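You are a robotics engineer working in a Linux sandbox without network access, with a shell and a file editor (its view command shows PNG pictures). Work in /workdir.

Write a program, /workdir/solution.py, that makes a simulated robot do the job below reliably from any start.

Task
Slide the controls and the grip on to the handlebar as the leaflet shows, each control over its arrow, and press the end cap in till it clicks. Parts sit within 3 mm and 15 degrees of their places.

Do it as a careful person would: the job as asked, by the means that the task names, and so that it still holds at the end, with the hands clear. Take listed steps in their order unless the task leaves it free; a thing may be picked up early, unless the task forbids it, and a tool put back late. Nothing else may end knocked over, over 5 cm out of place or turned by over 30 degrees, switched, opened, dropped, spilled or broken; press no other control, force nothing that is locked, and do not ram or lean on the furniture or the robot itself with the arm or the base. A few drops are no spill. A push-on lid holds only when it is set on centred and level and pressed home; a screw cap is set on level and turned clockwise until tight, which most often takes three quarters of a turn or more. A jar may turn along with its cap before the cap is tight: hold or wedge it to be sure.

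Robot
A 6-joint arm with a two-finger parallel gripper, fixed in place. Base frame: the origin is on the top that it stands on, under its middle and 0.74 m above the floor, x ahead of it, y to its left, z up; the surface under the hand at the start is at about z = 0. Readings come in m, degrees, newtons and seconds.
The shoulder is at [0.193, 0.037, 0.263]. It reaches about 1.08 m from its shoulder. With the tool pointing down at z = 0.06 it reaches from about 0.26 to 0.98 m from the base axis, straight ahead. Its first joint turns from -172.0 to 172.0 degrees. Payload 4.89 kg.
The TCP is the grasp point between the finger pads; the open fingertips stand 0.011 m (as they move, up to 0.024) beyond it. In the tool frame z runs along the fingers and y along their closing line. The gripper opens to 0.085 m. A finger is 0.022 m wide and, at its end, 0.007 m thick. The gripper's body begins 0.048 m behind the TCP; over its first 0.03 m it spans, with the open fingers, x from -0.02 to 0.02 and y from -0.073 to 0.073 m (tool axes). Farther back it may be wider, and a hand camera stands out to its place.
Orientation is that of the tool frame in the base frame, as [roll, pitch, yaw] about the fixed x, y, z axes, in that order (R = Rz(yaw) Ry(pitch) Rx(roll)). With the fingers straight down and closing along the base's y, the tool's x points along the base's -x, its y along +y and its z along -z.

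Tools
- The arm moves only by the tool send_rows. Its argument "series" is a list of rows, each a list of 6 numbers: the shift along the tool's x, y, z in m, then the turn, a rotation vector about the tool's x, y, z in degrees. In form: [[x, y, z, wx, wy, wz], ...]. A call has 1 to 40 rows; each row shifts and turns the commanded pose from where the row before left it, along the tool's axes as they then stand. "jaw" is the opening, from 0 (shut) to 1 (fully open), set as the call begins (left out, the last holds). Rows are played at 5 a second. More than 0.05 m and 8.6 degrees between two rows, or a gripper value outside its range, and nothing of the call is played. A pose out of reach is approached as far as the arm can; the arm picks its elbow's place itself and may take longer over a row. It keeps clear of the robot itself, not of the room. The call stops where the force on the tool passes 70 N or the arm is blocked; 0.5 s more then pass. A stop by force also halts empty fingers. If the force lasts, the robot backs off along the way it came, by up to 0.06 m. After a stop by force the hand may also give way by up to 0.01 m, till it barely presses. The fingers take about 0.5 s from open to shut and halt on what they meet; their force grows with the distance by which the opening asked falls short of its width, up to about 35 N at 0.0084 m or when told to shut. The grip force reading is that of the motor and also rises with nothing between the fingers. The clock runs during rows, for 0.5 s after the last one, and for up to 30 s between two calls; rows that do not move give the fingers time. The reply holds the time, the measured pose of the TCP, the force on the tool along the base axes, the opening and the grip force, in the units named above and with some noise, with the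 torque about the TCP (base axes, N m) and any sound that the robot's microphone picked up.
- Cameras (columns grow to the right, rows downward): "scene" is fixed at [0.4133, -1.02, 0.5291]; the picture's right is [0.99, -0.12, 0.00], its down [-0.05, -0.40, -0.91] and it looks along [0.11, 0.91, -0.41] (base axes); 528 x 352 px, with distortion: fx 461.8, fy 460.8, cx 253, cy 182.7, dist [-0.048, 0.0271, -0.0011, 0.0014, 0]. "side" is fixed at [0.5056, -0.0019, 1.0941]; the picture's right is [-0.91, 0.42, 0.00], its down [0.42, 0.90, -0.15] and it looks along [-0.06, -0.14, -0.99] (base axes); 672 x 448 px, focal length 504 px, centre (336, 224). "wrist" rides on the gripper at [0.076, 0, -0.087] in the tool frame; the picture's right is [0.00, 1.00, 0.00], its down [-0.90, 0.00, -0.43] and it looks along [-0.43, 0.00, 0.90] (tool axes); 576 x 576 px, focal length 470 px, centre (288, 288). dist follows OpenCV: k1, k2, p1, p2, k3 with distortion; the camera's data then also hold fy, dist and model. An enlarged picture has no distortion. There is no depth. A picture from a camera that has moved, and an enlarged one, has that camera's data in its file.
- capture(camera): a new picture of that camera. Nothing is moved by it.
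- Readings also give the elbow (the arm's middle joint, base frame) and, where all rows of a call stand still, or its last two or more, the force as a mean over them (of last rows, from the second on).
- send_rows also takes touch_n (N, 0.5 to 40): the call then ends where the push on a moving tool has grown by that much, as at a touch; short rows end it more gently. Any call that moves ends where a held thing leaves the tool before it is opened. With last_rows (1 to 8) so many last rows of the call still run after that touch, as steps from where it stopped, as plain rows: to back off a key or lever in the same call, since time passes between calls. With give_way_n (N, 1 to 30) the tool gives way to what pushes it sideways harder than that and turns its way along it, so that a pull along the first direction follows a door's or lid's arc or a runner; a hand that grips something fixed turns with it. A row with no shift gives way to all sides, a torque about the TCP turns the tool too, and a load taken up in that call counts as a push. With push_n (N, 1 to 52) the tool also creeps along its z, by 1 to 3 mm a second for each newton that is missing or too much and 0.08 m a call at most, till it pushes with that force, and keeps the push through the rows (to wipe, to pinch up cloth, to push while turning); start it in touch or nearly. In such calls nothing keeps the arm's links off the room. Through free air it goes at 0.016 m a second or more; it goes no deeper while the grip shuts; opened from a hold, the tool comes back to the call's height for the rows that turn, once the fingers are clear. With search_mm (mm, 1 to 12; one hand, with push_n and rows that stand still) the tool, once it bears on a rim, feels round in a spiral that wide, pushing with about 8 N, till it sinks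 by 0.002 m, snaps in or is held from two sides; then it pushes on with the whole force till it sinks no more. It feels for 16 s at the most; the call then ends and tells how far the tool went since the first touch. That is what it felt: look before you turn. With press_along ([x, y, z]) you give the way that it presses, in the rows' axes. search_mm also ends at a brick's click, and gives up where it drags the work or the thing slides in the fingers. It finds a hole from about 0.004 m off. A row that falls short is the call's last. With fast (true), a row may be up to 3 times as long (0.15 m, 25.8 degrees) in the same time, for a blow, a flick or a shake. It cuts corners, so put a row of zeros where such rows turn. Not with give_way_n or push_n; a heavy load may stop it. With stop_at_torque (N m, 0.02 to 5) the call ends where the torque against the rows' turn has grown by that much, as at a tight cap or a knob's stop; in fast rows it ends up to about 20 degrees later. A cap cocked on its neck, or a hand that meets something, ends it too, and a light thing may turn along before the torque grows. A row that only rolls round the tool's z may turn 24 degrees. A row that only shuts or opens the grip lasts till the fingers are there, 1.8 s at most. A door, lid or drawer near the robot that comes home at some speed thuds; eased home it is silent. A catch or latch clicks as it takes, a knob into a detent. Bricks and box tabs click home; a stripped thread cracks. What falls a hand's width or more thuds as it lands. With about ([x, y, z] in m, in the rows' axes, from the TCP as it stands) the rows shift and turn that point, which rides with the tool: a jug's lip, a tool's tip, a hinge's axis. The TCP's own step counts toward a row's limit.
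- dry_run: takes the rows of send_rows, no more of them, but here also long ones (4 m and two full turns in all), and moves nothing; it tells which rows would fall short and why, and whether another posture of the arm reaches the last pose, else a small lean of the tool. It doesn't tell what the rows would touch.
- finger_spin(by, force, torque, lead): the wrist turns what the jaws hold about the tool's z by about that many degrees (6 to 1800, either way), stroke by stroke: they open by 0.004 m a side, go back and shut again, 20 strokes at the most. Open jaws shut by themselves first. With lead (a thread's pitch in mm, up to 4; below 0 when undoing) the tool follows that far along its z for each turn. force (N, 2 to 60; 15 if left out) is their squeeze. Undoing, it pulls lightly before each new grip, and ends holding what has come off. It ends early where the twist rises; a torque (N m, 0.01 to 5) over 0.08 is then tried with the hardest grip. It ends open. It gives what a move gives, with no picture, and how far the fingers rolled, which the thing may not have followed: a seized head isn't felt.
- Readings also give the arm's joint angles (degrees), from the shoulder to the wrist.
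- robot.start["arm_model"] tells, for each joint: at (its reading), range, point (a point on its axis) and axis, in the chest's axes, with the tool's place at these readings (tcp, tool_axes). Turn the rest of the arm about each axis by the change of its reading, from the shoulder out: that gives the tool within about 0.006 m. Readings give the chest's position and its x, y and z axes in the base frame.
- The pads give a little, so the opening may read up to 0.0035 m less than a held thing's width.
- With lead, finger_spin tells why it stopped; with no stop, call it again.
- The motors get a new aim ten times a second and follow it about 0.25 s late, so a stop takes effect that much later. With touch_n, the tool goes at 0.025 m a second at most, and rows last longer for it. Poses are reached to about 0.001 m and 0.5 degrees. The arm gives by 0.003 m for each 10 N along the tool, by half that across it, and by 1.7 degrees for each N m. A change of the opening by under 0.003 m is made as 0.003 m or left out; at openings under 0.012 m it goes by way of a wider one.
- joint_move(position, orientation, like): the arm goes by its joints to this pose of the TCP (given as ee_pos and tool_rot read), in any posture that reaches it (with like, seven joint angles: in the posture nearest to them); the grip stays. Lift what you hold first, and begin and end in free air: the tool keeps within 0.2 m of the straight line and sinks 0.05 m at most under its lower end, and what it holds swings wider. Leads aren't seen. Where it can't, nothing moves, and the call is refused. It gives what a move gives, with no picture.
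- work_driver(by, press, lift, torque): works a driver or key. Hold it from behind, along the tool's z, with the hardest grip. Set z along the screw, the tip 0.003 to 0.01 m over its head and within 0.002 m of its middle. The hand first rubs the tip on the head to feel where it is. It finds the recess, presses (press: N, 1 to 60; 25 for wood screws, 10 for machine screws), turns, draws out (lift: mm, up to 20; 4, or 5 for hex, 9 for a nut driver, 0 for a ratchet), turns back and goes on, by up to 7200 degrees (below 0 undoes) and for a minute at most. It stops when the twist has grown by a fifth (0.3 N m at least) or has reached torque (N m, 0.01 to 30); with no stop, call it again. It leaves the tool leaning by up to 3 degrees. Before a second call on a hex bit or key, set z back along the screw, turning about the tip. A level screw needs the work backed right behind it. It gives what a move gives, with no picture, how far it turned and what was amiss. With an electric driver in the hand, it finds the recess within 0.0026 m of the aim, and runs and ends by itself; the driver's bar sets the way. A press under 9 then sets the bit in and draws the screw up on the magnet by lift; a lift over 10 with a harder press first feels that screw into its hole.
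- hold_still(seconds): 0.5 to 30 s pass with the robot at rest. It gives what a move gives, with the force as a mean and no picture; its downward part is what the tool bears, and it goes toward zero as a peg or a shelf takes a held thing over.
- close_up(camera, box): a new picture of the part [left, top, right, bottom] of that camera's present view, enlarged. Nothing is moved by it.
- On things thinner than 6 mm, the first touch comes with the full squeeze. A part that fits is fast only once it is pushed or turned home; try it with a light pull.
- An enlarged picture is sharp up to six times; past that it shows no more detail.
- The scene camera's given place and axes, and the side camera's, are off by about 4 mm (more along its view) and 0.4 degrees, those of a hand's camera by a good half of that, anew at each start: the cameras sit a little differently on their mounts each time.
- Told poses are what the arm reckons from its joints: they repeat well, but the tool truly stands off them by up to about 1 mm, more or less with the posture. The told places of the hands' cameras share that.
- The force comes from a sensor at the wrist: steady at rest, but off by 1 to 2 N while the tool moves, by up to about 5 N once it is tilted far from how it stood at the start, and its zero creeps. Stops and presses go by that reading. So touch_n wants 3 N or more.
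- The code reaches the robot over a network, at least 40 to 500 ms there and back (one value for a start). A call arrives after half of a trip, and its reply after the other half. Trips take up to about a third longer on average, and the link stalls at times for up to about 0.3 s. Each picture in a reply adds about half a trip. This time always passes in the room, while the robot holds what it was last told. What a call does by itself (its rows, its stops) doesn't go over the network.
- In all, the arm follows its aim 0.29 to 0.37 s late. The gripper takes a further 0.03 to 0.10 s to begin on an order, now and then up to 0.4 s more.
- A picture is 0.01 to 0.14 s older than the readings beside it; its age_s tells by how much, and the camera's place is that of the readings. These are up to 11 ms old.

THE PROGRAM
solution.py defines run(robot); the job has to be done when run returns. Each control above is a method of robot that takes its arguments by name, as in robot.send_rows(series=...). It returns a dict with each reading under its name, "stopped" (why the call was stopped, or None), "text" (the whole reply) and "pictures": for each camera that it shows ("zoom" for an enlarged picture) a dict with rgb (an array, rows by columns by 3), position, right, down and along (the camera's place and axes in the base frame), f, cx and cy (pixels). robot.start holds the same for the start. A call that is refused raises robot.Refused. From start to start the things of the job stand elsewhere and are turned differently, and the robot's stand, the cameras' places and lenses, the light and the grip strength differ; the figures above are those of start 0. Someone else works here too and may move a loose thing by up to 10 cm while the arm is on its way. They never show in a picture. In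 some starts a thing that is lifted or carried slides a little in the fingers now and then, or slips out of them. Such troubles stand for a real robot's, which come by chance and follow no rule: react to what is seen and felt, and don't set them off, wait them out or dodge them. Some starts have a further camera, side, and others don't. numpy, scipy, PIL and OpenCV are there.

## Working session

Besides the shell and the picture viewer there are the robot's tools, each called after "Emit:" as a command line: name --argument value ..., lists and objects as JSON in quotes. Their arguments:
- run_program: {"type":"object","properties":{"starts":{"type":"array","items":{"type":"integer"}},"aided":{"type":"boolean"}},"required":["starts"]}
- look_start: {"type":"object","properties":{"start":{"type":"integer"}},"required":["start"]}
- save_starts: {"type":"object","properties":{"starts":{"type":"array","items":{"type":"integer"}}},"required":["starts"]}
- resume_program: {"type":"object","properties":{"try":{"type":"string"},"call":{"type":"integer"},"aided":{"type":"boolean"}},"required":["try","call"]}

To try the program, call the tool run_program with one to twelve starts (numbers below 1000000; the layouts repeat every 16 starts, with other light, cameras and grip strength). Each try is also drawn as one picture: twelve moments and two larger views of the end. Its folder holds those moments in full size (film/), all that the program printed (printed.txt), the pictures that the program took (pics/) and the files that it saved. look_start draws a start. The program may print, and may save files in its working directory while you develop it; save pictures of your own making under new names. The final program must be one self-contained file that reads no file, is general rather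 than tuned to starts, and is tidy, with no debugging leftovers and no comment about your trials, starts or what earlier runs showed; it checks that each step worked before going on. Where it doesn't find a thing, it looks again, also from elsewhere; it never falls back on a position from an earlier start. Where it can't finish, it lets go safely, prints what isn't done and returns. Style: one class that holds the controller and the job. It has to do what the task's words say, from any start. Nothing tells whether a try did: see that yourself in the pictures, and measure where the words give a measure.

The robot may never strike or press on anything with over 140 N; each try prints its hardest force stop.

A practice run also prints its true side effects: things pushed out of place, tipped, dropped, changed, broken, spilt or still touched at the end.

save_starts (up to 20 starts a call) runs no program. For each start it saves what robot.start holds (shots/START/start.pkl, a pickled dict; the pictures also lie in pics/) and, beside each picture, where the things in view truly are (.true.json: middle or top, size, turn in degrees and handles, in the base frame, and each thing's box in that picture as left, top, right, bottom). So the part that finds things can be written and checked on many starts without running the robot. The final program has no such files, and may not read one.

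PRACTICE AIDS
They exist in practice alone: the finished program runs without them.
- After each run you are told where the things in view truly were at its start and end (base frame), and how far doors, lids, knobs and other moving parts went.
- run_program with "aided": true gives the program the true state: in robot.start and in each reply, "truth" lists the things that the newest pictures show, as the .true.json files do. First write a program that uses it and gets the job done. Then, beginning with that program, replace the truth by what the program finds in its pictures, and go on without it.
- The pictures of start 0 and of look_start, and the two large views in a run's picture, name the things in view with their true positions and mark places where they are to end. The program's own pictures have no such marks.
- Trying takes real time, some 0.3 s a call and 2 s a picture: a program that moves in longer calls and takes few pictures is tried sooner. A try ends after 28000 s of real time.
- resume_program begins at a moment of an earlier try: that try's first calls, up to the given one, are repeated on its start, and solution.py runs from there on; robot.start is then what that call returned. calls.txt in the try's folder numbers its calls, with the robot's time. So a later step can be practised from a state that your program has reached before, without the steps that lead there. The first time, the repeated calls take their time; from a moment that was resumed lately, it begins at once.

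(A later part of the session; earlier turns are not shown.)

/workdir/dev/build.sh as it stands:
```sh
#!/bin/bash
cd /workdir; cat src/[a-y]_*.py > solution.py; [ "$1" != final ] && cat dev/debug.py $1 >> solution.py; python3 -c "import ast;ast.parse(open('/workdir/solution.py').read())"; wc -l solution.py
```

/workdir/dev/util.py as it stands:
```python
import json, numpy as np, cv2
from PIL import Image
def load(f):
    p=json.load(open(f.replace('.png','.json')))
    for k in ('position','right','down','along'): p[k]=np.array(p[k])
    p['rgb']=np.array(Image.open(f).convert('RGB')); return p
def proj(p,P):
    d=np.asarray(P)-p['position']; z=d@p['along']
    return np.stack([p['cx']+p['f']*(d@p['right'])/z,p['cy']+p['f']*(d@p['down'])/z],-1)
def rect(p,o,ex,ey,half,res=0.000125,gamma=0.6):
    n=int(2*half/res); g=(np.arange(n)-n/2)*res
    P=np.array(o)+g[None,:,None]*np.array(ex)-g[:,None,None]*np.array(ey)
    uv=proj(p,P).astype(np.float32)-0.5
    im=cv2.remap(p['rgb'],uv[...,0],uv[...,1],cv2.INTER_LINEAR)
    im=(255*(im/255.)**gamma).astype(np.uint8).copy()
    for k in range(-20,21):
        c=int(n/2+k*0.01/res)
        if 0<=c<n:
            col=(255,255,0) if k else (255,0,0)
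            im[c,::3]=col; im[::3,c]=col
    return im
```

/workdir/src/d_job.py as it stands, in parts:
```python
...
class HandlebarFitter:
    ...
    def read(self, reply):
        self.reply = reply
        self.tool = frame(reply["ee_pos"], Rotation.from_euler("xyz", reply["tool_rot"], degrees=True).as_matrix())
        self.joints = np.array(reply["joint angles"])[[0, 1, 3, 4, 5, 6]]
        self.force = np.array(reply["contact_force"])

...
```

```bash
cd /workdir; cat src/e_job.py
```

```text
    # ---- finding the parts

    def spot_parts(self, view):
        """Note the parts that show in an overview and weren't known."""
        for name in ("grip", "throttle", "bell", "collar", "cap", "lever", "display"):
            if name in self.loose or name in self.fitted:
                continue
            places = [place for place in blobs(self.mask(view, name), MARK[name])
                      if self.room_gaps(place[None] * (1, 1, 0) + 0.04 * UP)[0] > 0.005]
            for rests, enough in ((RESTS[name][:1], 0.6), (RESTS[name], 0.45)):
                matches = [find_part(name, view, place, self.floor(place), rests)[0] for place in places]
                merit, _, pose = max(matches, key=lambda match: match[0], default=(0, None, None))
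                covered = merit > 0 and np.mean(view.hidden[draw(SHAPES[name], pose, view)[0] > 0]) > 0.4
                if merit > enough and not covered:
                    self.loose[name] = pose
                    break

    def survey(self):
        """Look over the bench, from one place after another, until all the loose parts are known."""
        places = [(-0.17, 0, 0), (0.2, -0.03, 0), (0, -0.2, 10), (0.05, 0.1, 20), (-0.3, -0.1, 15), (0.35, 0.05, 20),
                  (0.3, -0.25, 10)]
        self.survey_count += 1
        for x, y, slant in places:
            if len(self.loose) + len(self.fitted) == len(ORDER):
                return
            try:
                self.look_from(apply(self.kit, (x, y, 0.02)), 0.48, slant + 8 * (self.survey_count % 3 - 1))
            except RuntimeError:
                continue
            self.spot_parts(self.picture())

    def locate(self, name):
        """Measure where and how a loose part lies, from above and from two sides."""
        if name not in self.loose:
            self.survey()
        if name not in self.loose:
            raise RuntimeError("it isn't to be seen")
        shape = SHAPES[name]
        point, size = apply(self.loose[name], shape.middle), 2 * shape.radius + 0.045
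        self.look_from(point, 0.27, 10, without=name)
        views = [self.mask(self.picture(point, size + 0.02), name)]
        matches = find_part(name, views[0], point, self.floor(point), RESTS[name])
        if matches[0][0] < 0.4:
            del self.loose[name]
            raise RuntimeError("it isn't where it was")
        self.loose[name] = matches[0][2]
        point, used = apply(matches[0][2], shape.middle), []
        for _ in range(2):
            used.append(self.look_from(point, 0.25, 44, used, without=name))
            views.append(self.mask(self.picture(point, size), name))
        pose, share = self.best_fit(name, views, matches)
        if share < 0.45:
            del self.loose[name]
            raise RuntimeError("its outline doesn't fit")
        self.loose[name] = pose

    def best_fit(self, name, views, matches):
        """Refine the likeliest ways of lying, level and askew, and keep the one that fits best."""
        shape, starts, fits = SHAPES[name], {}, []
        for merit, up, pose in matches:
            if merit > matches[0][0] - 0.15:
                starts.setdefault(up, pose)
        for tip in [(0, 0)] + [20 * turn(z=a)[:2, 0] for a in range(0, 360, 90)]:
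            for up, pose in starts.items():
                pivot = frame(apply(pose, shape.middle), self.kit[:3, :3])
                pose, share, _ = refine(shape, pivot @ turn(*tip) @ inv(pivot) @ pose, views,
                                        (15, 15, 12, 20, 20, 20), (9, 6, 4, 2.5, 1.5, 1, 0.7))
                skin = apply(pose, shape.skin)
                afloat = abs(np.min(skin[:, 2] - self.floor(skin, -2 * MM)))
                fits.append((pose, share - 25 * max(0, afloat - 2 * MM) - 0.03 * (up != (0, 0, 1))))
            if max(share for _, share in fits) > 0.85:
                break
        return max(fits, key=lambda fit: fit[1])

    def check_hold(self):
        """Make sure that the part is still in the fingers and measure how it sits there."""
        held = self.held
        shape = SHAPES[held.name]
        if abs(self.reply["opening"] - held.width) > 0.004:
            raise RuntimeError("it isn't in the fingers as it should be")
        view = self.picture(apply(self.tool @ held.pose, shape.middle), 2 * shape.radius + 0.025)
        z = held.pose[:3, 2] * (1, 0, 1)
        z = z / norm(z) if norm(z) > 0.5 else UP
        axes = (view.tool @ frame(axes=np.c_[np.cross((0, 1, 0), z), (0, 1, 0), z]))[:3, :3]
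        fits = []
        for slid, tipped in itertools.product(((0, 0, 0), (0, 0, -0.007), (0, 0, 0.007)), (0, -14, 14)):
            pivot = frame(apply(view.tool, (0, 0, 0.013)), axes)
            start = pivot @ frame(slid) @ turn(y=tipped) @ inv(pivot) @ view.tool @ held.pose
            fits.append(refine(shape, start, [view], (6, 1.5, 6, 0.6, 10, 8), (4, 2.5, 1.5, 1, 0.6, 0.4), axes)[:2])
            if fits[-1][1] > 0.8:
                break
        pose, share = max(fits, key=lambda fit: fit[1])
        if share < 0.45:
            raise RuntimeError("its outline in the fingers doesn't fit")
        held.pose = inv(view.tool) @ pose

    # ---- planning

    def seat(self, name):
        height, azimuth = SEATS[name]
        return self.stand @ frame(height * MM * UP) @ turn(z=azimuth)

    def way_out(self, tool, opening, things):
        """A pose to which the open hand can draw straight back, or None."""
        back = -tool[:3, 2]
        for way in (back, UP, back * (1, 1, 0.3)):
            clear = frame(0.06 * way / norm(way)) @ tool
            if self.clearance(joints_for(clear), opening, things) > 0.008 and self.free_line(tool, clear, opening, things):
                return clear
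        return None

    def plan_mount(self, name, hold, width, yaws=None):
        """How to take a part, held thus, down the bar, and how far above its seat to let it go."""
        things, opening, best = self.things(name), width + 0.008, None
        for yaw in yaws or range(0, 360, 30 if name in ROUND else 360):
            seat = self.seat(name) @ turn(z=yaw)
            tool = seat @ inv(hold)
            over = raised(tool, BAR_TOP + 0.02 - seat[2, 3])
            joints = joints_for(over)
            if tool[2, 0] < -0.2 or tool[2, 2] > -0.25 or joints is None or joints_for(tool) is None:
                continue
            cost = 0.02 * angle(tool[:3, 2], -UP) + 0.15 * max(0, abs(joints[4] - 90) - 45) \
                + 0.1 * max(0, abs(joints[5]) - 130) + 0.1 * max(0, 45 - joints[2]) + 0.002 * abs(joints[5])
            if best and cost > best.cost:
                continue
            drop = next((drop for drop in np.arange(0, 0.0241, 0.002)
                         if self.clearance(joints_for(raised(tool, drop)), opening, things) > 2.2 * MM), None)
            if drop is None or not self.free_line(raised(tool, drop), over, opening, things, 2 * MM):
                continue
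            gap = self.clearance(joints_for(raised(tool, drop + 0.008)), opening, things)
            cost += 0.35 * drop / MM + 0.8 * max(0, 7 - gap / MM)
            if best is None or cost < best.cost:
                away = self.way_out(raised(tool, drop), opening, self.things(name, (name, raised(seat, drop))))
                if away is not None:
                    best = SimpleNamespace(cost=cost, yaw=yaw, seat=seat, tool=tool, over=over, drop=drop,
                                           opening=opening, away=away)
        return best

    def picks(self, name, pose, costs):
        """The free ways to pick up a part that lies at this pose, best first.

        costs maps the numbers of the grasps that will do to what they cost later on.
        """
        options = []
        for twin, (number, cost) in itertools.product(twins(name, pose), costs.items()):
            where, grasp = grasps(name)[number]
            tool = twin @ grasp
            if tool[2, 2] > -0.4:
                continue
            tips = apply(tool, np.r_[hand_at(round(where.width, 3)).tips, hand_at(round(where.width + 0.016, 3)).tips])
            tool = raised(tool, max(0, np.max(self.floor(tips, 0.004) + 0.002 - tips[:, 2])))
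            length = bearing(where, inv(twin) @ tool)
            if length > min(5.5, 0.6 * bearing(where, grasp)):
                options.append(SimpleNamespace(cost=cost - min(length, 20) + 0.01 * angle(tool[:3, 2], -UP), part=twin,
                                               tool=tool, width=where.width, hold=inv(tool) @ twin))
        others, things = self.things(name), self.things(name, (name, pose))
        for option in sorted(options, key=lambda option: option.cost):
            joints = joints_for(option.tool)
            if self.clearance(joints, option.width, others) < 1.4 * MM:
                continue
            for option.opening in (option.width + 0.016, option.width + 0.009):
                if self.clearance(joints, option.opening, things) > 1.4 * MM:
                    option.near = self.way_out(option.tool, option.opening, things)
                    if option.near is not None and self.free_line(option.tool, raised(option.tool, 0.05),
                                                                  option.width, others):
                        yield option
                        break

    def free_places(self, name, near):
        """Level places with room round them, within easy reach, the nearest first."""
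        things = self.things(name)
        grid = apply(self.kit, [(x, y, 0) for x in np.arange(-0.33, 0.42, 0.03) for y in np.arange(-0.31, 0.1, 0.03)])
        span = SHAPES[name].radius + 0.012
        grid[:, 2] = self.floor(grid)
        room = cKDTree(things.points[:, :2]).query(grid[:, :2])[0] - span
        good = (self.floor(grid, span) == self.floor(grid, -span)) & (grid[:, 2] < 0.015) & (room > 0.03) \
            & (self.room_gaps(grid + 0.15 * UP) > 0.12)
        cost = norm(grid - near, axis=1) + 4 * np.maximum(0, 0.1 - room) \
            + 3 * np.maximum(0, np.abs(norm(grid - SHOULDER * (1, 1, 0), axis=1) - 0.56) - 0.08)
        places = []
        for place in grid[good][np.argsort(cost[good])]:
            if all(norm(place - other) > 0.1 for other in places):
                places.append(place)
        return places[:4]

    def plan_put(self, name, hold, width, targets):
        """How to set a part, held thus, down at the first of these poses that the hand can manage."""
        things = self.things(name)
        for target, drop in itertools.product(targets, (0, 0.003)):
            tool = raised(target, drop) @ inv(hold)
            if tool[2, 2] < -0.35 and self.clearance(joints_for(tool), width + 0.01, things) > 1.2 * MM \
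                    and self.free_line(tool, raised(tool, 0.05), width, things, MM):
                away = self.way_out(raised(tool, MM), width + 0.01, self.things(name, (name, target)))
                if away is not None:
                    return SimpleNamespace(target=target, tool=tool, away=away, opening=width + 0.01)
        return None

    def plan(self, name):
        """Choose a pick, and the poses to set the part down at if it can't go to the bar from that pick."""
        pose, shape = self.loose[name], SHAPES[name]
        mounts = {number: self.plan_mount(name, inv(grasp), where.width)
                  for number, (where, grasp) in enumerate(grasps(name)) if grasp[2, 2] < -0.3 and grasp[2, 0] > -0.01}
        costs = {number: mount.cost for number, mount in mounts.items() if mount}
        if not costs:
            raise RuntimeError("the hand can't take it down the bar")
        ideal = min(cost - min(bearing(*grasps(name)[number]), 20) for number, cost in costs.items())
        direct = next(self.picks(name, pose, costs), None)
        if direct and direct.cost < ideal + 4:
            return direct, None
        places = self.free_places(name, pose[:3, 3])
        targets = []
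        for place, yaw in itertools.product(places, range(0, 360, 360 if name in ROUND else 20)):
            target = resting(shape, UP, yaw, place, place[2])
            then = next(self.picks(name, target, costs), None)
            if then and (direct is None or then.cost < direct.cost - 2):
                targets += [(then.cost + 0.01 * len(targets), twin) for twin in twins(name, target) if twin[2, 2] > 0]
        stages = [[target for _, target in sorted(targets, key=lambda pair: pair[0])]]
        if direct is None:
            stages += [[resting(shape, up, yaw, place, place[2]) for place in places for yaw in range(0, 360, 30)]
                       for up in HALFWAY.get(name, []) if angle(up, UP) < angle(pose[:3, 2], UP) - 30]
        for targets in filter(None, stages):
            upright = {number: 0 for number, (_, grasp) in enumerate(grasps(name)) if (targets[0] @ grasp)[2, 2] < -0.35}
            for pick in self.picks(name, pose, upright):
                if self.plan_put(name, pick.hold, pick.width, targets):
                    return pick, targets
        if direct is None:
            raise RuntimeError("the hand can't get at it")
        return direct, None

    # ---- handling

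    def pick_up(self, name, pick):
        """Take the part, after a last look from close by."""
        shape = SHAPES[name]
        self.set_jaw(pick.opening)
        self.travel(pick.near)
        view = self.mask(self.picture(apply(pick.part, shape.middle), 2 * shape.radius + 0.03), name)
        pose, share, _ = refine(shape, pick.part, [view], (3, 3, 0.15, 0.2, 0.2, 0.2 if name in ROUND else 4),
                                (3, 2, 1.2, 0.8))
        if share < 0.4 or norm(pose[:3, 3] - pick.part[:3, 3]) > 0.005:
            del self.loose[name]
            raise RuntimeError("it isn't where it was")
        tool = pose @ inv(pick.hold)
        change = step_between(tool, pick.near)
        if self.slide(tool @ twist(0.5 * change)) or self.slide(tool, 0.005, touch_n=6):
            self.slide(pick.near)
            raise RuntimeError("the fingers met something")
        self.settle(tool)
        self.set_jaw(0)
        self.held = SimpleNamespace(name=name, pose=inv(self.tool) @ pose, width=pick.width)
        del self.loose[name]
        if abs(self.reply["opening"] - pick.width) > 0.003:
            self.held = None
            self.loose[name] = pose
            self.set_jaw(pick.opening)
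            self.slide(pick.near)
            raise RuntimeError("the fingers didn't shut on it")
        self.slide(raised(tool, 0.05), 0.01)
        self.check_hold()

    def put_down(self, targets=None):
        """Set the held part down, at one of these poses or else wherever there is room, and let go."""
        held, shape = self.held, SHAPES[self.held.name]
        now = self.tool @ held.pose
        anywhere = [resting(shape, up, heading(now[:3, 0]) + yaw, place, place[2])
                    for up in (UP, now[2, :3]) for place in self.free_places(held.name, now[:3, 3])
                    for yaw in sorted(range(-180, 180, 30), key=abs)]
        put = self.plan_put(held.name, held.pose, held.width, (targets or []) + anywhere)
        if put is None:
            raise RuntimeError("there is no room to set it down")
        self.travel(raised(put.tool, 0.05))
        if not self.slide(raised(put.tool, 0.008), 0.012):
            self.slide(raised(put.tool, -0.0007), 0.002, touch_n=3)
        if abs(self.reply["opening"] - held.width) < 0.004:
            self.loose[held.name] = put.target
        self.held = None
        self.set_jaw(put.opening)
        self.slide(put.away, 0.012)

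    def beside(self, over):
        """A pose near this one from which the camera sees the bar's end past the fingers and the part."""
        view = SimpleNamespace(pose=self.lens, f=self.focal, centre=self.pixels / 2)
        size = (self.pixels,) * 2
        covered = grown(draw(hand_at(round(self.held.width, 3)).shape, np.eye(4), view, size)[0]
                        | draw(SHAPES[self.held.name], self.held.pose, view, size)[0], 25)
        things = self.things()
        for distance, azimuth in itertools.product((0.04, 0.05, 0.06, 0.07, 0.085), range(0, 360, 20)):
            tool = frame(distance * turn(z=azimuth)[:3, 0]) @ over
            rim = project(view, apply(inv(tool) @ self.stand, BORE.corners))[0]
            if not sample(covered, rim, 1).any() and self.clearance(joints_for(tool), self.held.width, things) > 0.012:
                return tool
        raise RuntimeError("the bar's end can't be seen past it")

    def sight_bar(self):
        """Measure the bar's end and shift the stand, with what is on it, to suit."""
        view = self.picture(apply(self.stand, BAR_TOP * UP), 0.055)
        fits = [refine(BORE, self.stand @ frame((x, y, 0)), [view], (5, 5, 0.01, 0.01, 0.01, 0.01), (3, 2, 1, 0.5))[:2]
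                for x, y in itertools.product((0, -0.006, 0.006), repeat=2)]
        stand, share = max(fits, key=lambda fit: fit[1])
        if share < 0.6:
            raise RuntimeError("the bar's end isn't where it was")
        moved = frame((stand - self.stand)[:3, 3] * (1, 1, 0))
        self.stand = moved @ self.stand
        self.fitted = {name: moved @ pose for name, pose in self.fitted.items()}

    def thread(self, mount):
        """Start the part on the bar's end; gives whether it went on."""
        level = mount.seat[2, 3]
        self.slide(mount.over)
        self.settle(raised(mount.tool, BAR_TOP + 0.003 - level))
        depth = min(0.024, BAR_TOP - level - mount.drop)
        self.slide(raised(mount.tool, BAR_TOP - depth - level), 0.002, touch_n=4)
        return BAR_TOP - (self.tool @ self.held.pose)[2, 3] > 0.004

    def mount(self):
        """Take the held part to the bar, thread it on, guide it down and let go."""
        name = self.held.name
        mount = self.plan_mount(name, self.held.pose, self.held.width)
        for _ in range(3):
            if mount is None:
                raise RuntimeError("it sits too awkwardly in the fingers")
            self.travel(self.beside(mount.over))
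            self.check_hold()
            self.sight_bar()
            mount = self.plan_mount(name, self.held.pose, self.held.width, [mount.yaw])
            if mount and self.thread(mount):
                break
            if mount:
                self.slide(mount.over)
        else:
            raise RuntimeError("it won't go on to the bar")
        end = raised(mount.tool, mount.drop)
        while self.tool[2, 3] - end[2, 3] > 0.001:
            if self.slide(raised(end, max(0, self.tool[2, 3] - end[2, 3] - 0.04)), 0.005, touch_n=10):
                break
        self.set_jaw(mount.opening)
        self.held = None
        self.fitted[name] = mount.seat
        self.slide(frame(mount.away[:3, 3] - end[:3, 3]) @ self.tool, 0.012)

    def check_seat(self, name):
        """Measure a fitted part; gives how far it is above its seat and turned from its arrow."""
        seat, shape = self.seat(name), SHAPES[name]
        point = apply(seat, shape.middle)
        self.look_from(point, 0.27, 55, prefer=None if name in ROUND else heading(seat[:3, 0]), without=name)
        view = self.mask(self.picture(point, 2 * shape.radius + 0.05), name)
        fits = [refine(shape, raised(seat, high), [view], (0.7, 0.7, 8, 1, 1, 12), (5, 3, 2, 1.2, 0.8))[:2]
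                for high in (0, 0.008, 0.016, 0.026)]
        pose, share = max(fits, key=lambda fit: fit[1])
        return pose, share

    def press_cap(self):
        """Push the end cap home with the shut fingers."""
        self.set_jaw(0)
        top = apply(self.seat("cap"), (0, 0, 0.024))
        things = self.things()
        options = [frame(top + (fingertip(0) + 0.02) * UP) @ hand_axes(azimuth, 0) for azimuth in range(0, 360, 30)]
        options = [tool for tool in options if self.clearance(joints_for(tool), 0, things) > 0.012]
        tool = min(options, key=lambda tool: np.abs(joints_for(tool) - self.joints).max())
        self.travel(tool)
        self.slide(raised(tool, -0.024), 0.003, touch_n=4)
        for _ in range(3):
            self.send([STILL] * 12, push_n=12 + 12 * _)
        self.slide(raised(tool, 0.04))

    def fit(self, name):
        """Get one part on to its seat."""
        reason = None
        for _ in range(8):
            try:
                if self.held:
                    self.recover()
                self.locate(name)
                pick, targets = self.plan(name)
                self.pick_up(name, pick)
                if targets:
                    self.put_down(targets)
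                    continue
                self.mount()
                if name == "cap":
                    self.press_cap()
                self.check_seat(name)
                return
            except RuntimeError as error:
                reason = error
                print(f"{name}: {error}")
        raise RuntimeError(f"the {name} isn't fitted: {reason}")

    def recover(self):
        """After a setback, set down what the hand still holds."""
        if self.reply["opening"] < 0.004:
            self.held = None
        else:
            self.put_down()

    def run(self):
        try:
            self.find_stand()
            self.survey()
            for name in ORDER:
                self.fit(name)
        except RuntimeError as error:
            print(f"Not done: {error}")


def run(robot):
    HandlebarFitter(robot).run()
```

```bash
cd /workdir; cat dev/debug.py; cat dev/vis.py; cat dev/t12.py; cat dev/t7.py
```

```text
# ============================ development only ============================
import pickle, time, traceback
_N={'display':'clip-on display','bell':'bike bell','lever':'cut-out brake lever','throttle':'blue paddle throttle','collar':'grip collar','grip':'rubber grip','cap':'bar end cap'}
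def _show(T): return f"{np.round(T[:3,3]*1000,1).tolist()} yaw {heading(T[:3,0]):.1f} up {np.round(np.degrees(np.arcsin(np.clip(T[2,:2],-1,1))),1).tolist()} tilt {angle(T[:3,2],UP):.1f}"
def _r(x,n=1): return np.round(np.asarray(x,float),n).tolist()
class _Spy:
    def __init__(s,r): s.r=r; s.start=r.start; s.n=0; s.truth={}; s.Refused=r.Refused; s.see(r.start); s.last=None; s.t0=time.time()
    def see(s,o):
        for t in o.get('truth') or []: s.truth[t['name']]=t
    def __getattr__(s,k):
        f=getattr(s.r,k)
        def g(**kw):
            o=f(**kw); s.n+=1; s.see(o)
            if k=='send_rows':
                ex={a:(_r(b,2) if not isinstance(b,bool) else b) for a,b in kw.items() if a!='series'}
                extra=[l for l in o['text'].split('\n') if l.split(':')[0] not in o and not l.startswith(('chest','joints','hardest','truth','mean')) and l.strip()]
                print(f"    #{s.n} t{o['time']:.0f} n{len(kw['series'])} {ex or ''} p{_r(np.array(o['ee_pos'])*1000)} F{o['contact_force']} M{o['moment']} w{o['opening']*1000:.1f}",('STOP '+str(o['stopped'])[:90]) if o['stopped'] else '',('HEARD '+str(o['heard'])) if o.get('heard') else '',' | '.join(extra)[:200] if o['stopped'] or 'push_n' in kw else '')
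            elif o.get('pictures'): s.last=list(o['pictures'].values())[0]
            return o
        return g
_LOG=[]
class Debug(HandlebarFitter):
    def picture(s,*a,**k):
        v=super().picture(*a,**k); v.n=s.robot.n; v.args=dict(n=v.n,white=s.white,fix=s.lens_fix,lens=s.lens,tool=v.tool,opening=s.reply['opening'],dist=float(project(v,a[0])[1]) if a else s.tool[2,3]+.1); s.views.append(v); return v
    def note(s,kind,name,pose,since,**k):
        _LOG.append(dict(kind=kind,name=name,pose=pose,views=[dict(v.args,hidden=np.packbits(v.hidden>0)) for v in s.views[since:]],kit=s.kit,stand=s.stand,loose=dict(s.loose),fitted=dict(s.fitted),**k))
    def true(s,name):
        t=s.robot.truth.get(_N[name])
        if not t: return ''
        a=np.radians(t['yaw']); c=np.array(t['centre'][:2])+{'display':7.5,'bell':18,'lever':24.5,'throttle':15.7}.get(name,0)*MM*np.array([-np.sin(a),np.cos(a)])
        return f"TRUE {_r(c*1000)} z{_r(np.array(t['foot_top_z'])*1000,0)} yaw {(t['yaw']+90)%360-180} tilt {t['tilt']}"
    def find_stand(s):
        s.views=[]
        try: super().find_stand()
        finally:
            if s.stand is not None: s.note('stand','stand',s.stand,max(0,len(s.views)-4))
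        print('STAND',_show(s.stand),'fix',_r(step_between(np.eye(4),s.lens_fix)*[1000,1000,1000,1,1,1],2),'white',s.white,s.robot.truth.get('handlebar stand'))
    def spot_parts(s,v):
        old=set(s.loose); t=time.time(); s.note('survey','',None,len(s.views)-1); super().spot_parts(v)
        for n in s.loose:
            if n not in old: print('  SPOT',n,_show(s.loose[n]),s.true(n))
        print('  spot time',round(time.time()-t,1),'pic',v.n)
    def best_fit(s,name,views,matches):
        t=time.time(); pose,share=super().best_fit(name,views,matches)
        print('LOCATE',name,f'merit {matches[0][0]:.2f} share {share:.2f}',_show(pose),s.true(name),f'({time.time()-t:.1f}s)'); s.note('locate',name,pose,len(s.views)-len(views),share=share); return pose,share
    def plan(s,name):
        t=time.time(); p,tg=super().plan(name)
        print('PLAN',name,f'cost {p.cost:.1f} lean {angle(p.tool[:3,2],-UP)*np.sign(p.tool[2,0]):.0f} az {heading(-(inv(p.hold))[:3,2]):.0f} w {p.width*1000:.1f} open {p.opening*1000:.0f}','q',_r(joints_for(p.tool),0),'RESTAGE' if tg else 'direct',f'({time.time()-t:.1f}s)'); return p,tg
    def pick_up(s,name,pick):
        k=len(s.views)
        try: super().pick_up(name,pick)
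        finally:
            if len(s.views)>k: _LOG.append(dict(kind='near',name=name,pose=pick.part,views=[dict(s.views[k].args,hidden=np.packbits(s.views[k].hidden>0))]))
    def check_hold(s):
        old=s.held.pose; k=len(s.views); _SH.clear()
        try: super().check_hold()
        finally:
            d=step_between(old,s.held.pose)
            print('  HOLD',s.held.name,'change',_r(d*[1000,1000,1000,1,1,1]),'shares',_r(_SH,2),'in tool',_r(s.held.pose[:3,3]*1000),'axis',_r(np.degrees(np.arcsin(s.held.pose[1,2]))),_show(s.tool@s.held.pose),s.true(s.held.name))
            if len(s.views)>k: s.note('hold',s.held.name,s.views[k].tool@s.held.pose,k,before=s.views[k].tool@old)
    def sight_bar(s):
        old=s.stand; k=len(s.views); _SH.clear()
        try: super().sight_bar()
        finally: print('  BAR moved',_r((s.stand-old)[:2,3]*1000,2),'share',_r(max(_SH or [0]),2)); s.note('bar','bore',s.stand,k)
    def thread(s,m):
        print(f'  MOUNT cost {m.cost:.1f} drop {m.drop*1000:.0f} lean {angle(m.tool[:3,2],-UP):.0f} az {heading(-(inv(s.stand)@m.tool)[:3,2]):.0f} q',_r(joints_for(m.tool),0))
        ok=super().thread(m); print('  THREAD',ok,_show(inv(s.stand)@s.tool@s.held.pose) if s.held else ''); return ok
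    def check_seat(s,name):
        k=len(s.views); out=super().check_seat(name); pose,share=out[:2]
        print('SEAT',name,f'share {share:.2f}',_show(inv(s.seat(name))@pose),s.true(name),'stand',{k:v for k,v in s.robot.truth.get('handlebar stand',{}).items() if k in('centre','yaw','tilt')}); s.note('seat',name,pose,k); return out
_SH=[]; _refine=refine
def refine(*a,**k):
    out=_refine(*a,**k); _SH.append(out[1]); return out
def run(robot):
    d=Debug(_Spy(robot)); t=time.time(); c=time.process_time()
    try: d.run()
    except Exception: print(traceback.format_exc())
    finally:
        pickle.dump(_LOG,open('log.pkl','wb')); print('END real',round(time.time()-t),'cpu',round(time.process_time()-c),'calls',d.robot.n,'pictures',len(d.views),'sim',d.reply['time'])
import sys,json,glob,pickle,time; sys.path.insert(0,'/workdir/dev')
from util import load
from PIL import Image
for f in sorted(glob.glob('/workdir/src/[a-y]_*.py')): exec(compile(open(f).read(),f,'exec'))
PAL=np.array([[200,200,200],[0,0,0],[255,220,0],[140,80,30],[255,0,0],[0,80,255],[0,200,0],[120,120,120]],np.uint8)
NAMES={'display':'clip-on display','bell':'bike bell','lever':'cut-out brake lever','throttle':'blue paddle throttle','collar':'grip collar','grip':'rubber grip','cap':'bar end cap'}
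OFF={'display':7.5,'bell':18,'lever':24.5,'throttle':15.7}
def true_pose(n,t):
    a=np.radians(t['yaw']); c=np.array(t['centre'][:2])+OFF.get(n,0)*MM*np.array([-np.sin(a),np.cos(a)])
    return frame([*c,t['foot_top_z'][0]])@turn(z=t['yaw']-90)
def overlay(shape,pose,v,reach=1.5e-3):
    im=(255*np.clip(v.raw/ max(1,np.percentile(v.raw,97))*0.9,0,1)**0.6).astype(np.uint8).copy()
    im[v.hidden>0]=im[v.hidden>0]//2+np.array([60,0,60],np.uint8)
    m=edge_matches(shape,pose,v,reach)
    if len(m.points):
      at=project(v,apply(pose,m.points))[0]
      for p,q,s in zip(at,m.found,m.strength):
        if s>0.2: cv2.line(im,tuple(np.round(p*16).astype(int).tolist()),tuple(np.round((p+(q-p)*5)*16).astype(int).tolist()),(255,255,0),1,cv2.LINE_AA,4)
        cv2.circle(im,tuple(np.round(p*16).astype(int).tolist()),20,(0,255,0) if s>0.2 else (255,0,255),-1,cv2.LINE_AA,4)
    return im
def sheet(ims,cols,size,out='/workdir/pics/a.png'):
    ims=[cv2.resize(i,(size,size),interpolation=cv2.INTER_AREA) for i in ims]
    ims+=[np.zeros_like(ims[0])]*(-len(ims)%cols)
    Image.fromarray(np.vstack([np.hstack(ims[k:k+cols]) for k in range(0,len(ims),cols)])).save(out)
def show(T): return f"{np.round(T[:3,3]*1000,1)} yaw {heading(T[:3,0]):.1f} up {np.round(np.degrees(np.arcsin(T[2,:2])),1)} tilt {angle(T[:3,2],UP):.1f}"
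exec(open('/workdir/dev/vis.py').read())
class R: pass
def world(i):
    d={}
    for j in (i,i+16,i+32,1 if i==13 else i):
      if j<36:
        for c in ['scene','side','wrist']:
            for o in json.load(open(f'shots/{j}/pics/000_{c}.true.json'))['things']:
                if j%16==i or o['name']=='handlebar stand': d[o['name']]=o
    r=R(); r.start=pickle.load(open(f'shots/{i}/start.pkl','rb')); h=HandlebarFitter(r)
    o=d['handlebar stand']; h.kit=h.stand=frame([*o['centre'][:2],0])@turn(z=o['yaw'])
    for n,k in NAMES.items():
        t=d[k]; T=true_pose(n,t)
        if t['tilt']>=80: T=resting(SHAPES[n],(1,0,0) if t['tilt']<100 else (0,0,-1),t['yaw'],t['centre'],t['foot_top_z'][0])
        elif t['tilt']: T[2,3]=0.009
        h.loose[n]=T
    return h
if __name__=='__main__':
  for i in map(int,sys.argv[1:]):
    h=world(i); print('layout',i)
    for n in ORDER:
      for k in range(3):
        t=time.time()
        try: p,tg=h.plan(n)
        except RuntimeError as e: print('  ',n,'FAIL',e,round(time.time()-t,1)); break
        m=None if tg else h.plan_mount(n,p.hold,p.width)
        print('  ',n,f'cost {p.cost:.1f} lean {angle(p.tool[:3,2],-UP)*np.sign(p.tool[2,0]):.0f} az {heading(-(inv(p.hold))[:3,2]):.0f} open {(p.opening-p.width)*1000:.0f}','RESTAGE' if tg else (m and f'mount {m.cost:.1f} drop {m.drop*1000:.0f} lean {angle(m.tool[:3,2],-UP):.0f} q {np.round(joints_for(m.tool))}'),round(time.time()-t,1))
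        if not tg: break
        h.loose[n]=h.plan_put(n,p.hold,p.width,tg).target; print('      to',show(inv(h.kit)@h.loose[n]))
      del h.loose[n]; h.fitted[n]=h.seat(n)
exec(open('/workdir/dev/vis.py').read())
truth=eval(open('runs/003_start6/printed.txt').readline())
fs=sorted(glob.glob('runs/003_start6/pics/*_zoom.png')); ims=[];lab=[]
W=np.array([159,160,152.])
vs=[make_view(load(f),W,0.3) for f in fs[21:]]
T=frame([0.598,-0.124,0])@turn(z=-45)
t=time.time(); T,s,fix=refine(STAND,T,[vs[0],vs[2],vs[3]],[5,5,0.2,.1,.1,5],lens=True); print(show(T),s,step_between(np.eye(4),fix),time.time()-t)
for v in vs: v.pose=v.pose@fix
st=[overlay(STAND,T,v) for v in vs]
B,s,_=refine(BORE,T,[vs[1]],[5,5,.01,.01,.01,.01]); print(show(B),s); st[1]=overlay(BORE,B,vs[1])
for k,n in enumerate(NAMES):
    vs=[make_view(load(f),W,0.3) for f in fs[3*k:3*k+3]]
    for v in vs: v.pose=v.pose@fix
    T0=true_pose(n,truth[NAMES[n]])
    t=time.time(); T,s,_=refine(SHAPES[n],T0,vs,[10,10,10,20,20,20]); print(n,show(T0),'|',show(T),round(s,2),round(time.time()-t,2))
    ims+=[overlay(SHAPES[n],T,v) for v in vs]; lab+=[PAL[v.labels] for v in vs]
sheet(ims[:12],3,576); sheet(ims[12:]+st,4,480,'pics/b.png'); sheet(lab,6,200,'pics/c.png')
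```

```bash
cd /workdir; python3 - <<'E'
s=open('dev/vis.py').read()
s=s.replace("for f in sorted(glob.glob('/workdir/src/[a-y]_*.py')): exec(compile(open(f).read(),f,'exec'))",
"_src=''.join(open(f).read() for f in sorted(glob.glob('/workdir/src/[a-y]_*.py'))); open('/tmp/all.py','w').write(_src); exec(compile(_src,'/tmp/all.py','exec'))")
open('dev/vis.py','w').write(s)
E
time python3 dev/t12.py 0 1 5 6
```

```text
layout 0
   display cost -19.9 lean 15 az -0 open 16 RESTAGE 4.4
      to [  -5.4 -195.4    0. ] yaw 45.0 up [0. 0.] tilt 0.0
   display cost -18.5 lean 45 az -0 open 16 mount 1.0 drop 0 lean 45 q [-58.  29. 129. 146.  46.  72.] 2.0
   bell cost -4.7 lean 52 az -142 open 16 mount 5.3 drop 12 lean 52 q [-25.  50.  74.  73. 104. -11.] 5.9
   lever cost -18.6 lean 45 az -96 open 16 mount 0.9 drop 0 lean 45 q [-33.  41.  78.  75.  77.   4.] 4.1
   throttle cost -17.1 lean 52 az -0 open 16 mount 1.1 drop 0 lean 53 q [-36.  46.  76.  70.  83.   6.] 7.3
   collar cost -4.9 lean 52 az -0 open 16 mount 1.1 drop 0 lean 53 q [-36.  44.  75.  67.  83.   6.] 5.7
   grip cost -20.0 lean 0 az -0 open 16 mount 0.0 drop 0 lean 0 q [-32.  11. 112. 123.  90.  13.] 1.5
   cap cost -4.5 lean 0 az -0 open 16 mount 0.0 drop 0 lean 0 q [-32.   9. 110. 119.  90.  13.] 0.5
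layout 1
   display cost -19.9 lean 15 az -0 open 16 RESTAGE 4.2
      to [-232.4 -220.     0. ] yaw 180.0 up [0. 0.] tilt 0.0
   display cost -17.6 lean 45 az -0 open 16 mount 1.9 drop 0 lean 45 q [ -38.   40.  137.  209.  124. -138.] 2.0
   bell cost -3.3 lean 52 az 0 open 16 mount 6.7 drop 16 lean 52 q [-41.  44.  88.  87. 122. -28.] 5.4
   lever cost -18.6 lean 45 az 96 open 16 mount 1.0 drop 0 lean 45 q [-45.  37.  89.  93. 124. -32.] 2.7
   throttle cost -16.1 lean 45 az -142 open 16 mount 1.0 drop 0 lean 45 q [-37.  30. 112. 127. 133. -69.] 6.3
   collar cost -4.9 lean 52 az 0 open 16 mount 1.1 drop 0 lean 52 q [-41.  39.  87.  81. 122. -28.] 6.8
   grip cost -20.0 lean 0 az -0 open 16 mount 0.0 drop 0 lean 0 q [-57.   8. 115. 124.  90.   3.] 4.3
   cap FAIL the hand can't get at it 1.8
layout 5
   display cost -18.5 lean 45 az -0 open 16 mount 1.1 drop 0 lean 45 q [-53.  25. 144. 161.  46.  79.] 2.0
   bell cost -3.3 lean 52 az -160 open 16 mount 6.7 drop 16 lean 53 q [-24.  43.  87.  78.  89.   1.] 5.2
   lever cost -18.6 lean 45 az -96 open 16 mount 0.9 drop 0 lean 45 q [-26.  33.  92.  83.  73.   9.] 2.5
   throttle cost -17.1 lean 52 az -0 open 16 mount 1.1 drop 0 lean 52 q [-30.  38.  91.  78.  78.   9.] 5.7
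   collar cost -4.9 lean 53 az -0 open 16 mount 1.1 drop 0 lean 53 q [-30.  36.  91.  75.  78.   9.] 5.7
   grip cost -13.3 lean -23 az 0 open 16 RESTAGE 2.1
      to [ 270. -220.    0.] yaw -135.0 up [0. 0.] tilt 0.0
   grip cost -20.0 lean 0 az -0 open 16 mount 0.0 drop 0 lean 0 q [-23.   4. 121. 125.  90.  -8.] 1.9
   cap cost -4.5 lean 0 az -0 open 16 mount 0.0 drop 0 lean 0 q [-23.   1. 119. 120.  90.  -8.] 0.8
layout 6
   display cost -19.9 lean -15 az 180 open 16 RESTAGE 4.4
      to [-143.7   45.6    9. ] yaw 145.0 up [0. 0.] tilt 0.0
   display cost -18.5 lean 45 az -0 open 16 mount 1.1 drop 0 lean 45 q [-51.  31. 128. 153.  45.  81.] 2.0
   bell cost -4.7 lean 52 az -142 open 16 mount 5.3 drop 12 lean 52 q [-22.  54.  67.  69. 102.  -9.] 5.2
   lever cost -16.0 lean 45 az 96 open 16 mount 3.5 drop 0 lean 45 q [ -14.   31.  131.  204.  107. -153.] 2.7
   throttle cost -17.1 lean 52 az -20 open 16 mount 1.1 drop 0 lean 52 q [-37.  44.  81.  75.  68.  18.] 6.1
   collar cost -2.4 lean 52 az 0 open 16 mount 1.1 drop 0 lean 53 q [-32.  47.  71.  65.  80.   8.] 5.6
   grip cost -20.0 lean 0 az -0 open 16 mount 0.0 drop 0 lean 0 q [-27.  14. 108. 122.  90. -12.] 1.7
   cap cost -4.5 lean 0 az -0 open 16 mount 0.0 drop 0 lean 0 q [-27.  12. 106. 118.  90. -12.] 0.7
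real	1m59.877s
user	1m59.776s
sys	0m0.280s
```

View /workdir/start0/pics/000_scene.png

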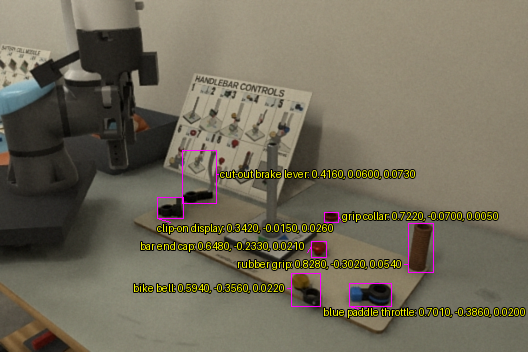

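```bash
cd /workdir; bash dev/build.sh
```

```text
1344 solution.py
```

Emit:
run_program --starts '[0]' --aided true

```text
start 0: the program ran to its end; ended at 604 s after 419 calls; force stops 0; side effects: cockpit lever is still touched; picture: runs/009_start0/film.png
truly, at the start (base frame, m): clip-on display middle [0.342, -0.015, 0.026], turned 90.0 degrees; bike bell middle [0.594, -0.356, 0.022], turned -163.0 degrees; cut-out brake lever middle [0.416, 0.06, 0.073], turned 102.0 degrees; blue paddle throttle middle [0.701, -0.386, 0.02], turned -98.0 degrees; grip collar middle [0.722, -0.07, 0.005], turned -52.0 degrees; rubber grip middle [0.828, -0.302, 0.054], turned -123.0 degrees; bar end cap middle [0.648, -0.233, 0.021], turned 125.0 degrees
truly, at the end (base frame, m): clip-on display middle [0.557, -0.164, 0.066], turned -51.0 degrees; bike bell middle [0.549, -0.146, 0.082], turned -136.0 degrees; cut-out brake lever middle [0.455, 0.024, 0.123], turned 103.0 degrees; blue paddle throttle middle [0.701, -0.386, 0.02], turned -98.0 degrees; grip collar middle [0.722, -0.07, 0.005], turned -52.0 degrees; rubber grip middle [0.828, -0.302, 0.054], turned -123.0 degrees; bar end cap middle [0.648, -0.233, 0.021], turned 125.0 degrees; handlebar leaflet middle [0.524, 0.22, 0.133], turned -46.0 degrees; handlebar stand middle [0.562, -0.159, 0.118], turned -45.0 degrees; handlebar kit board middle [0.555, -0.166, 0.005], turned -45.0 degrees
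    #398 t571 n15  p[518.2, 41.1, 149.4] F[-1.7, 1.2, -0.7] M[-0.18, -0.21, 0.08] w19.5   
LOCATE lever merit 0.63 share 0.11 [435.1, 7.1, 16.4] yaw 15.9 up [5.2, -70.2] tilt 70.9 TRUE [432.0, 18.9] z[9.0, 138.0] yaw 12.0 tilt 0 (0.2s)
lever: its outline doesn't fit
    #400 t574 n12  p[401.7, -110.6, 383.4] F[-0.4, -0.6, -0.8] M[0.19, -0.11, 0.05] w19.5   
  SPOT lever [432.6, 14.8, 9.0] yaw 15.0 up [0.0, 0.0] tilt 0.0 TRUE [432.0, 18.9] z[9.0, 138.0] yaw 12.0 tilt 0
  spot time 0.2 pic 401
    #402 t577 n8  p[448.4, 19.2, 183.7] F[-0.6, 0.0, -0.5] M[0.05, -0.11, 0.03] w19.5   
    #404 t580 n9  p[410.5, 88.2, 141.7] F[-1.5, -0.4, 0.1] M[0.11, -0.23, 0.04] w19.5   
    #406 t584 n16  p[529.4, 68.4, 189.5] F[-1.3, 0.8, 0.1] M[-0.12, -0.21, 0.05] w19.5   
LOCATE lever merit 0.71 share 0.54 [432.7, 14.4, 9.0] yaw 12.1 up [1.2, -5.4] tilt 5.5 TRUE [432.0, 18.9] z[9.0, 138.0] yaw 12.0 tilt 0 (0.5s)
PLAN lever cost -18.7 lean 40 az -96 w 9.0 open 25 q [-34.0, 22.0, 129.0, 124.0, 59.0, 33.0] direct (2.9s)
    #408 t589 n4 {'jaw': 0.29} p[529.4, 68.4, 189.6] F[-1.2, 1.0, -0.1] M[-0.14, -0.2, 0.05] w25.7   
    #409 t594 n19  p[487.5, -16.5, 128.7] F[-0.5, -0.2, -0.8] M[0.11, -0.08, 0.04] w25.7   
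    #411 t595 n2  p[486.3, 2.9, 106.0] F[-0.7, 0.1, -0.7] M[0.08, -0.09, 0.02] w25.7   
    #412 t597 n7 {'touch_n': 6.0} p[485.5, 22.1, 83.4] F[-1.0, 0.0, -0.9] M[0.09, -0.11, 0.0] w25.7   
    #413 t598 n1  p[484.3, 22.0, 82.4] F[-0.6, 0.0, -0.8] M[0.09, -0.06, 0.04] w25.7   
    #414 t599 n1  p[485.4, 22.0, 83.5] F[-0.5, 0.1, -0.8] M[0.09, -0.08, 0.04] w25.7   
    #415 t600 n1  p[484.3, 22.1, 82.2] F[-0.3, 0.1, -1.0] M[0.08, -0.03, 0.06] w25.7   
    #416 t601 n1  p[485.6, 22.1, 83.2] F[-0.8, 0.7, -1.2] M[0.03, -0.08, 0.0] w25.7   
    #417 t602 n4 {'jaw': 0.0} p[485.3, 22.0, 83.6] F[-1.8, 1.0, 0.8] M[0.02, 0.17, 0.0] w11.6   
    #418 t604 n5  p[484.8, 22.2, 132.9] F[-0.7, 0.4, -2.3] M[0.1, -0.08, 0.01] w11.6   
  HOLD lever change [1.1, 3.2, 0.6, 4.9, 0.9, 0.8] shares [0.93] in tool [-37.7, -60.2, 56.4] axis 6.7 [433.7, 18.2, 58.1] yaw 12.7 up [0.8, -0.7] tilt 1.1 TRUE [431.1, 18.5] z[57.0, 189.0] yaw 13.0 tilt 2
lever: it sits too awkwardly in the fingers
lever: there is no room to set it down
lever: there is no room to set it down
lever: there is no room to set it down
lever: there is no room to set it down
lever: there is no room to set it down
Not done: the lever isn't fitted: there is no room to set it down
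END real 752 cpu 82 calls 419 pictures 103 sim 603.9
```

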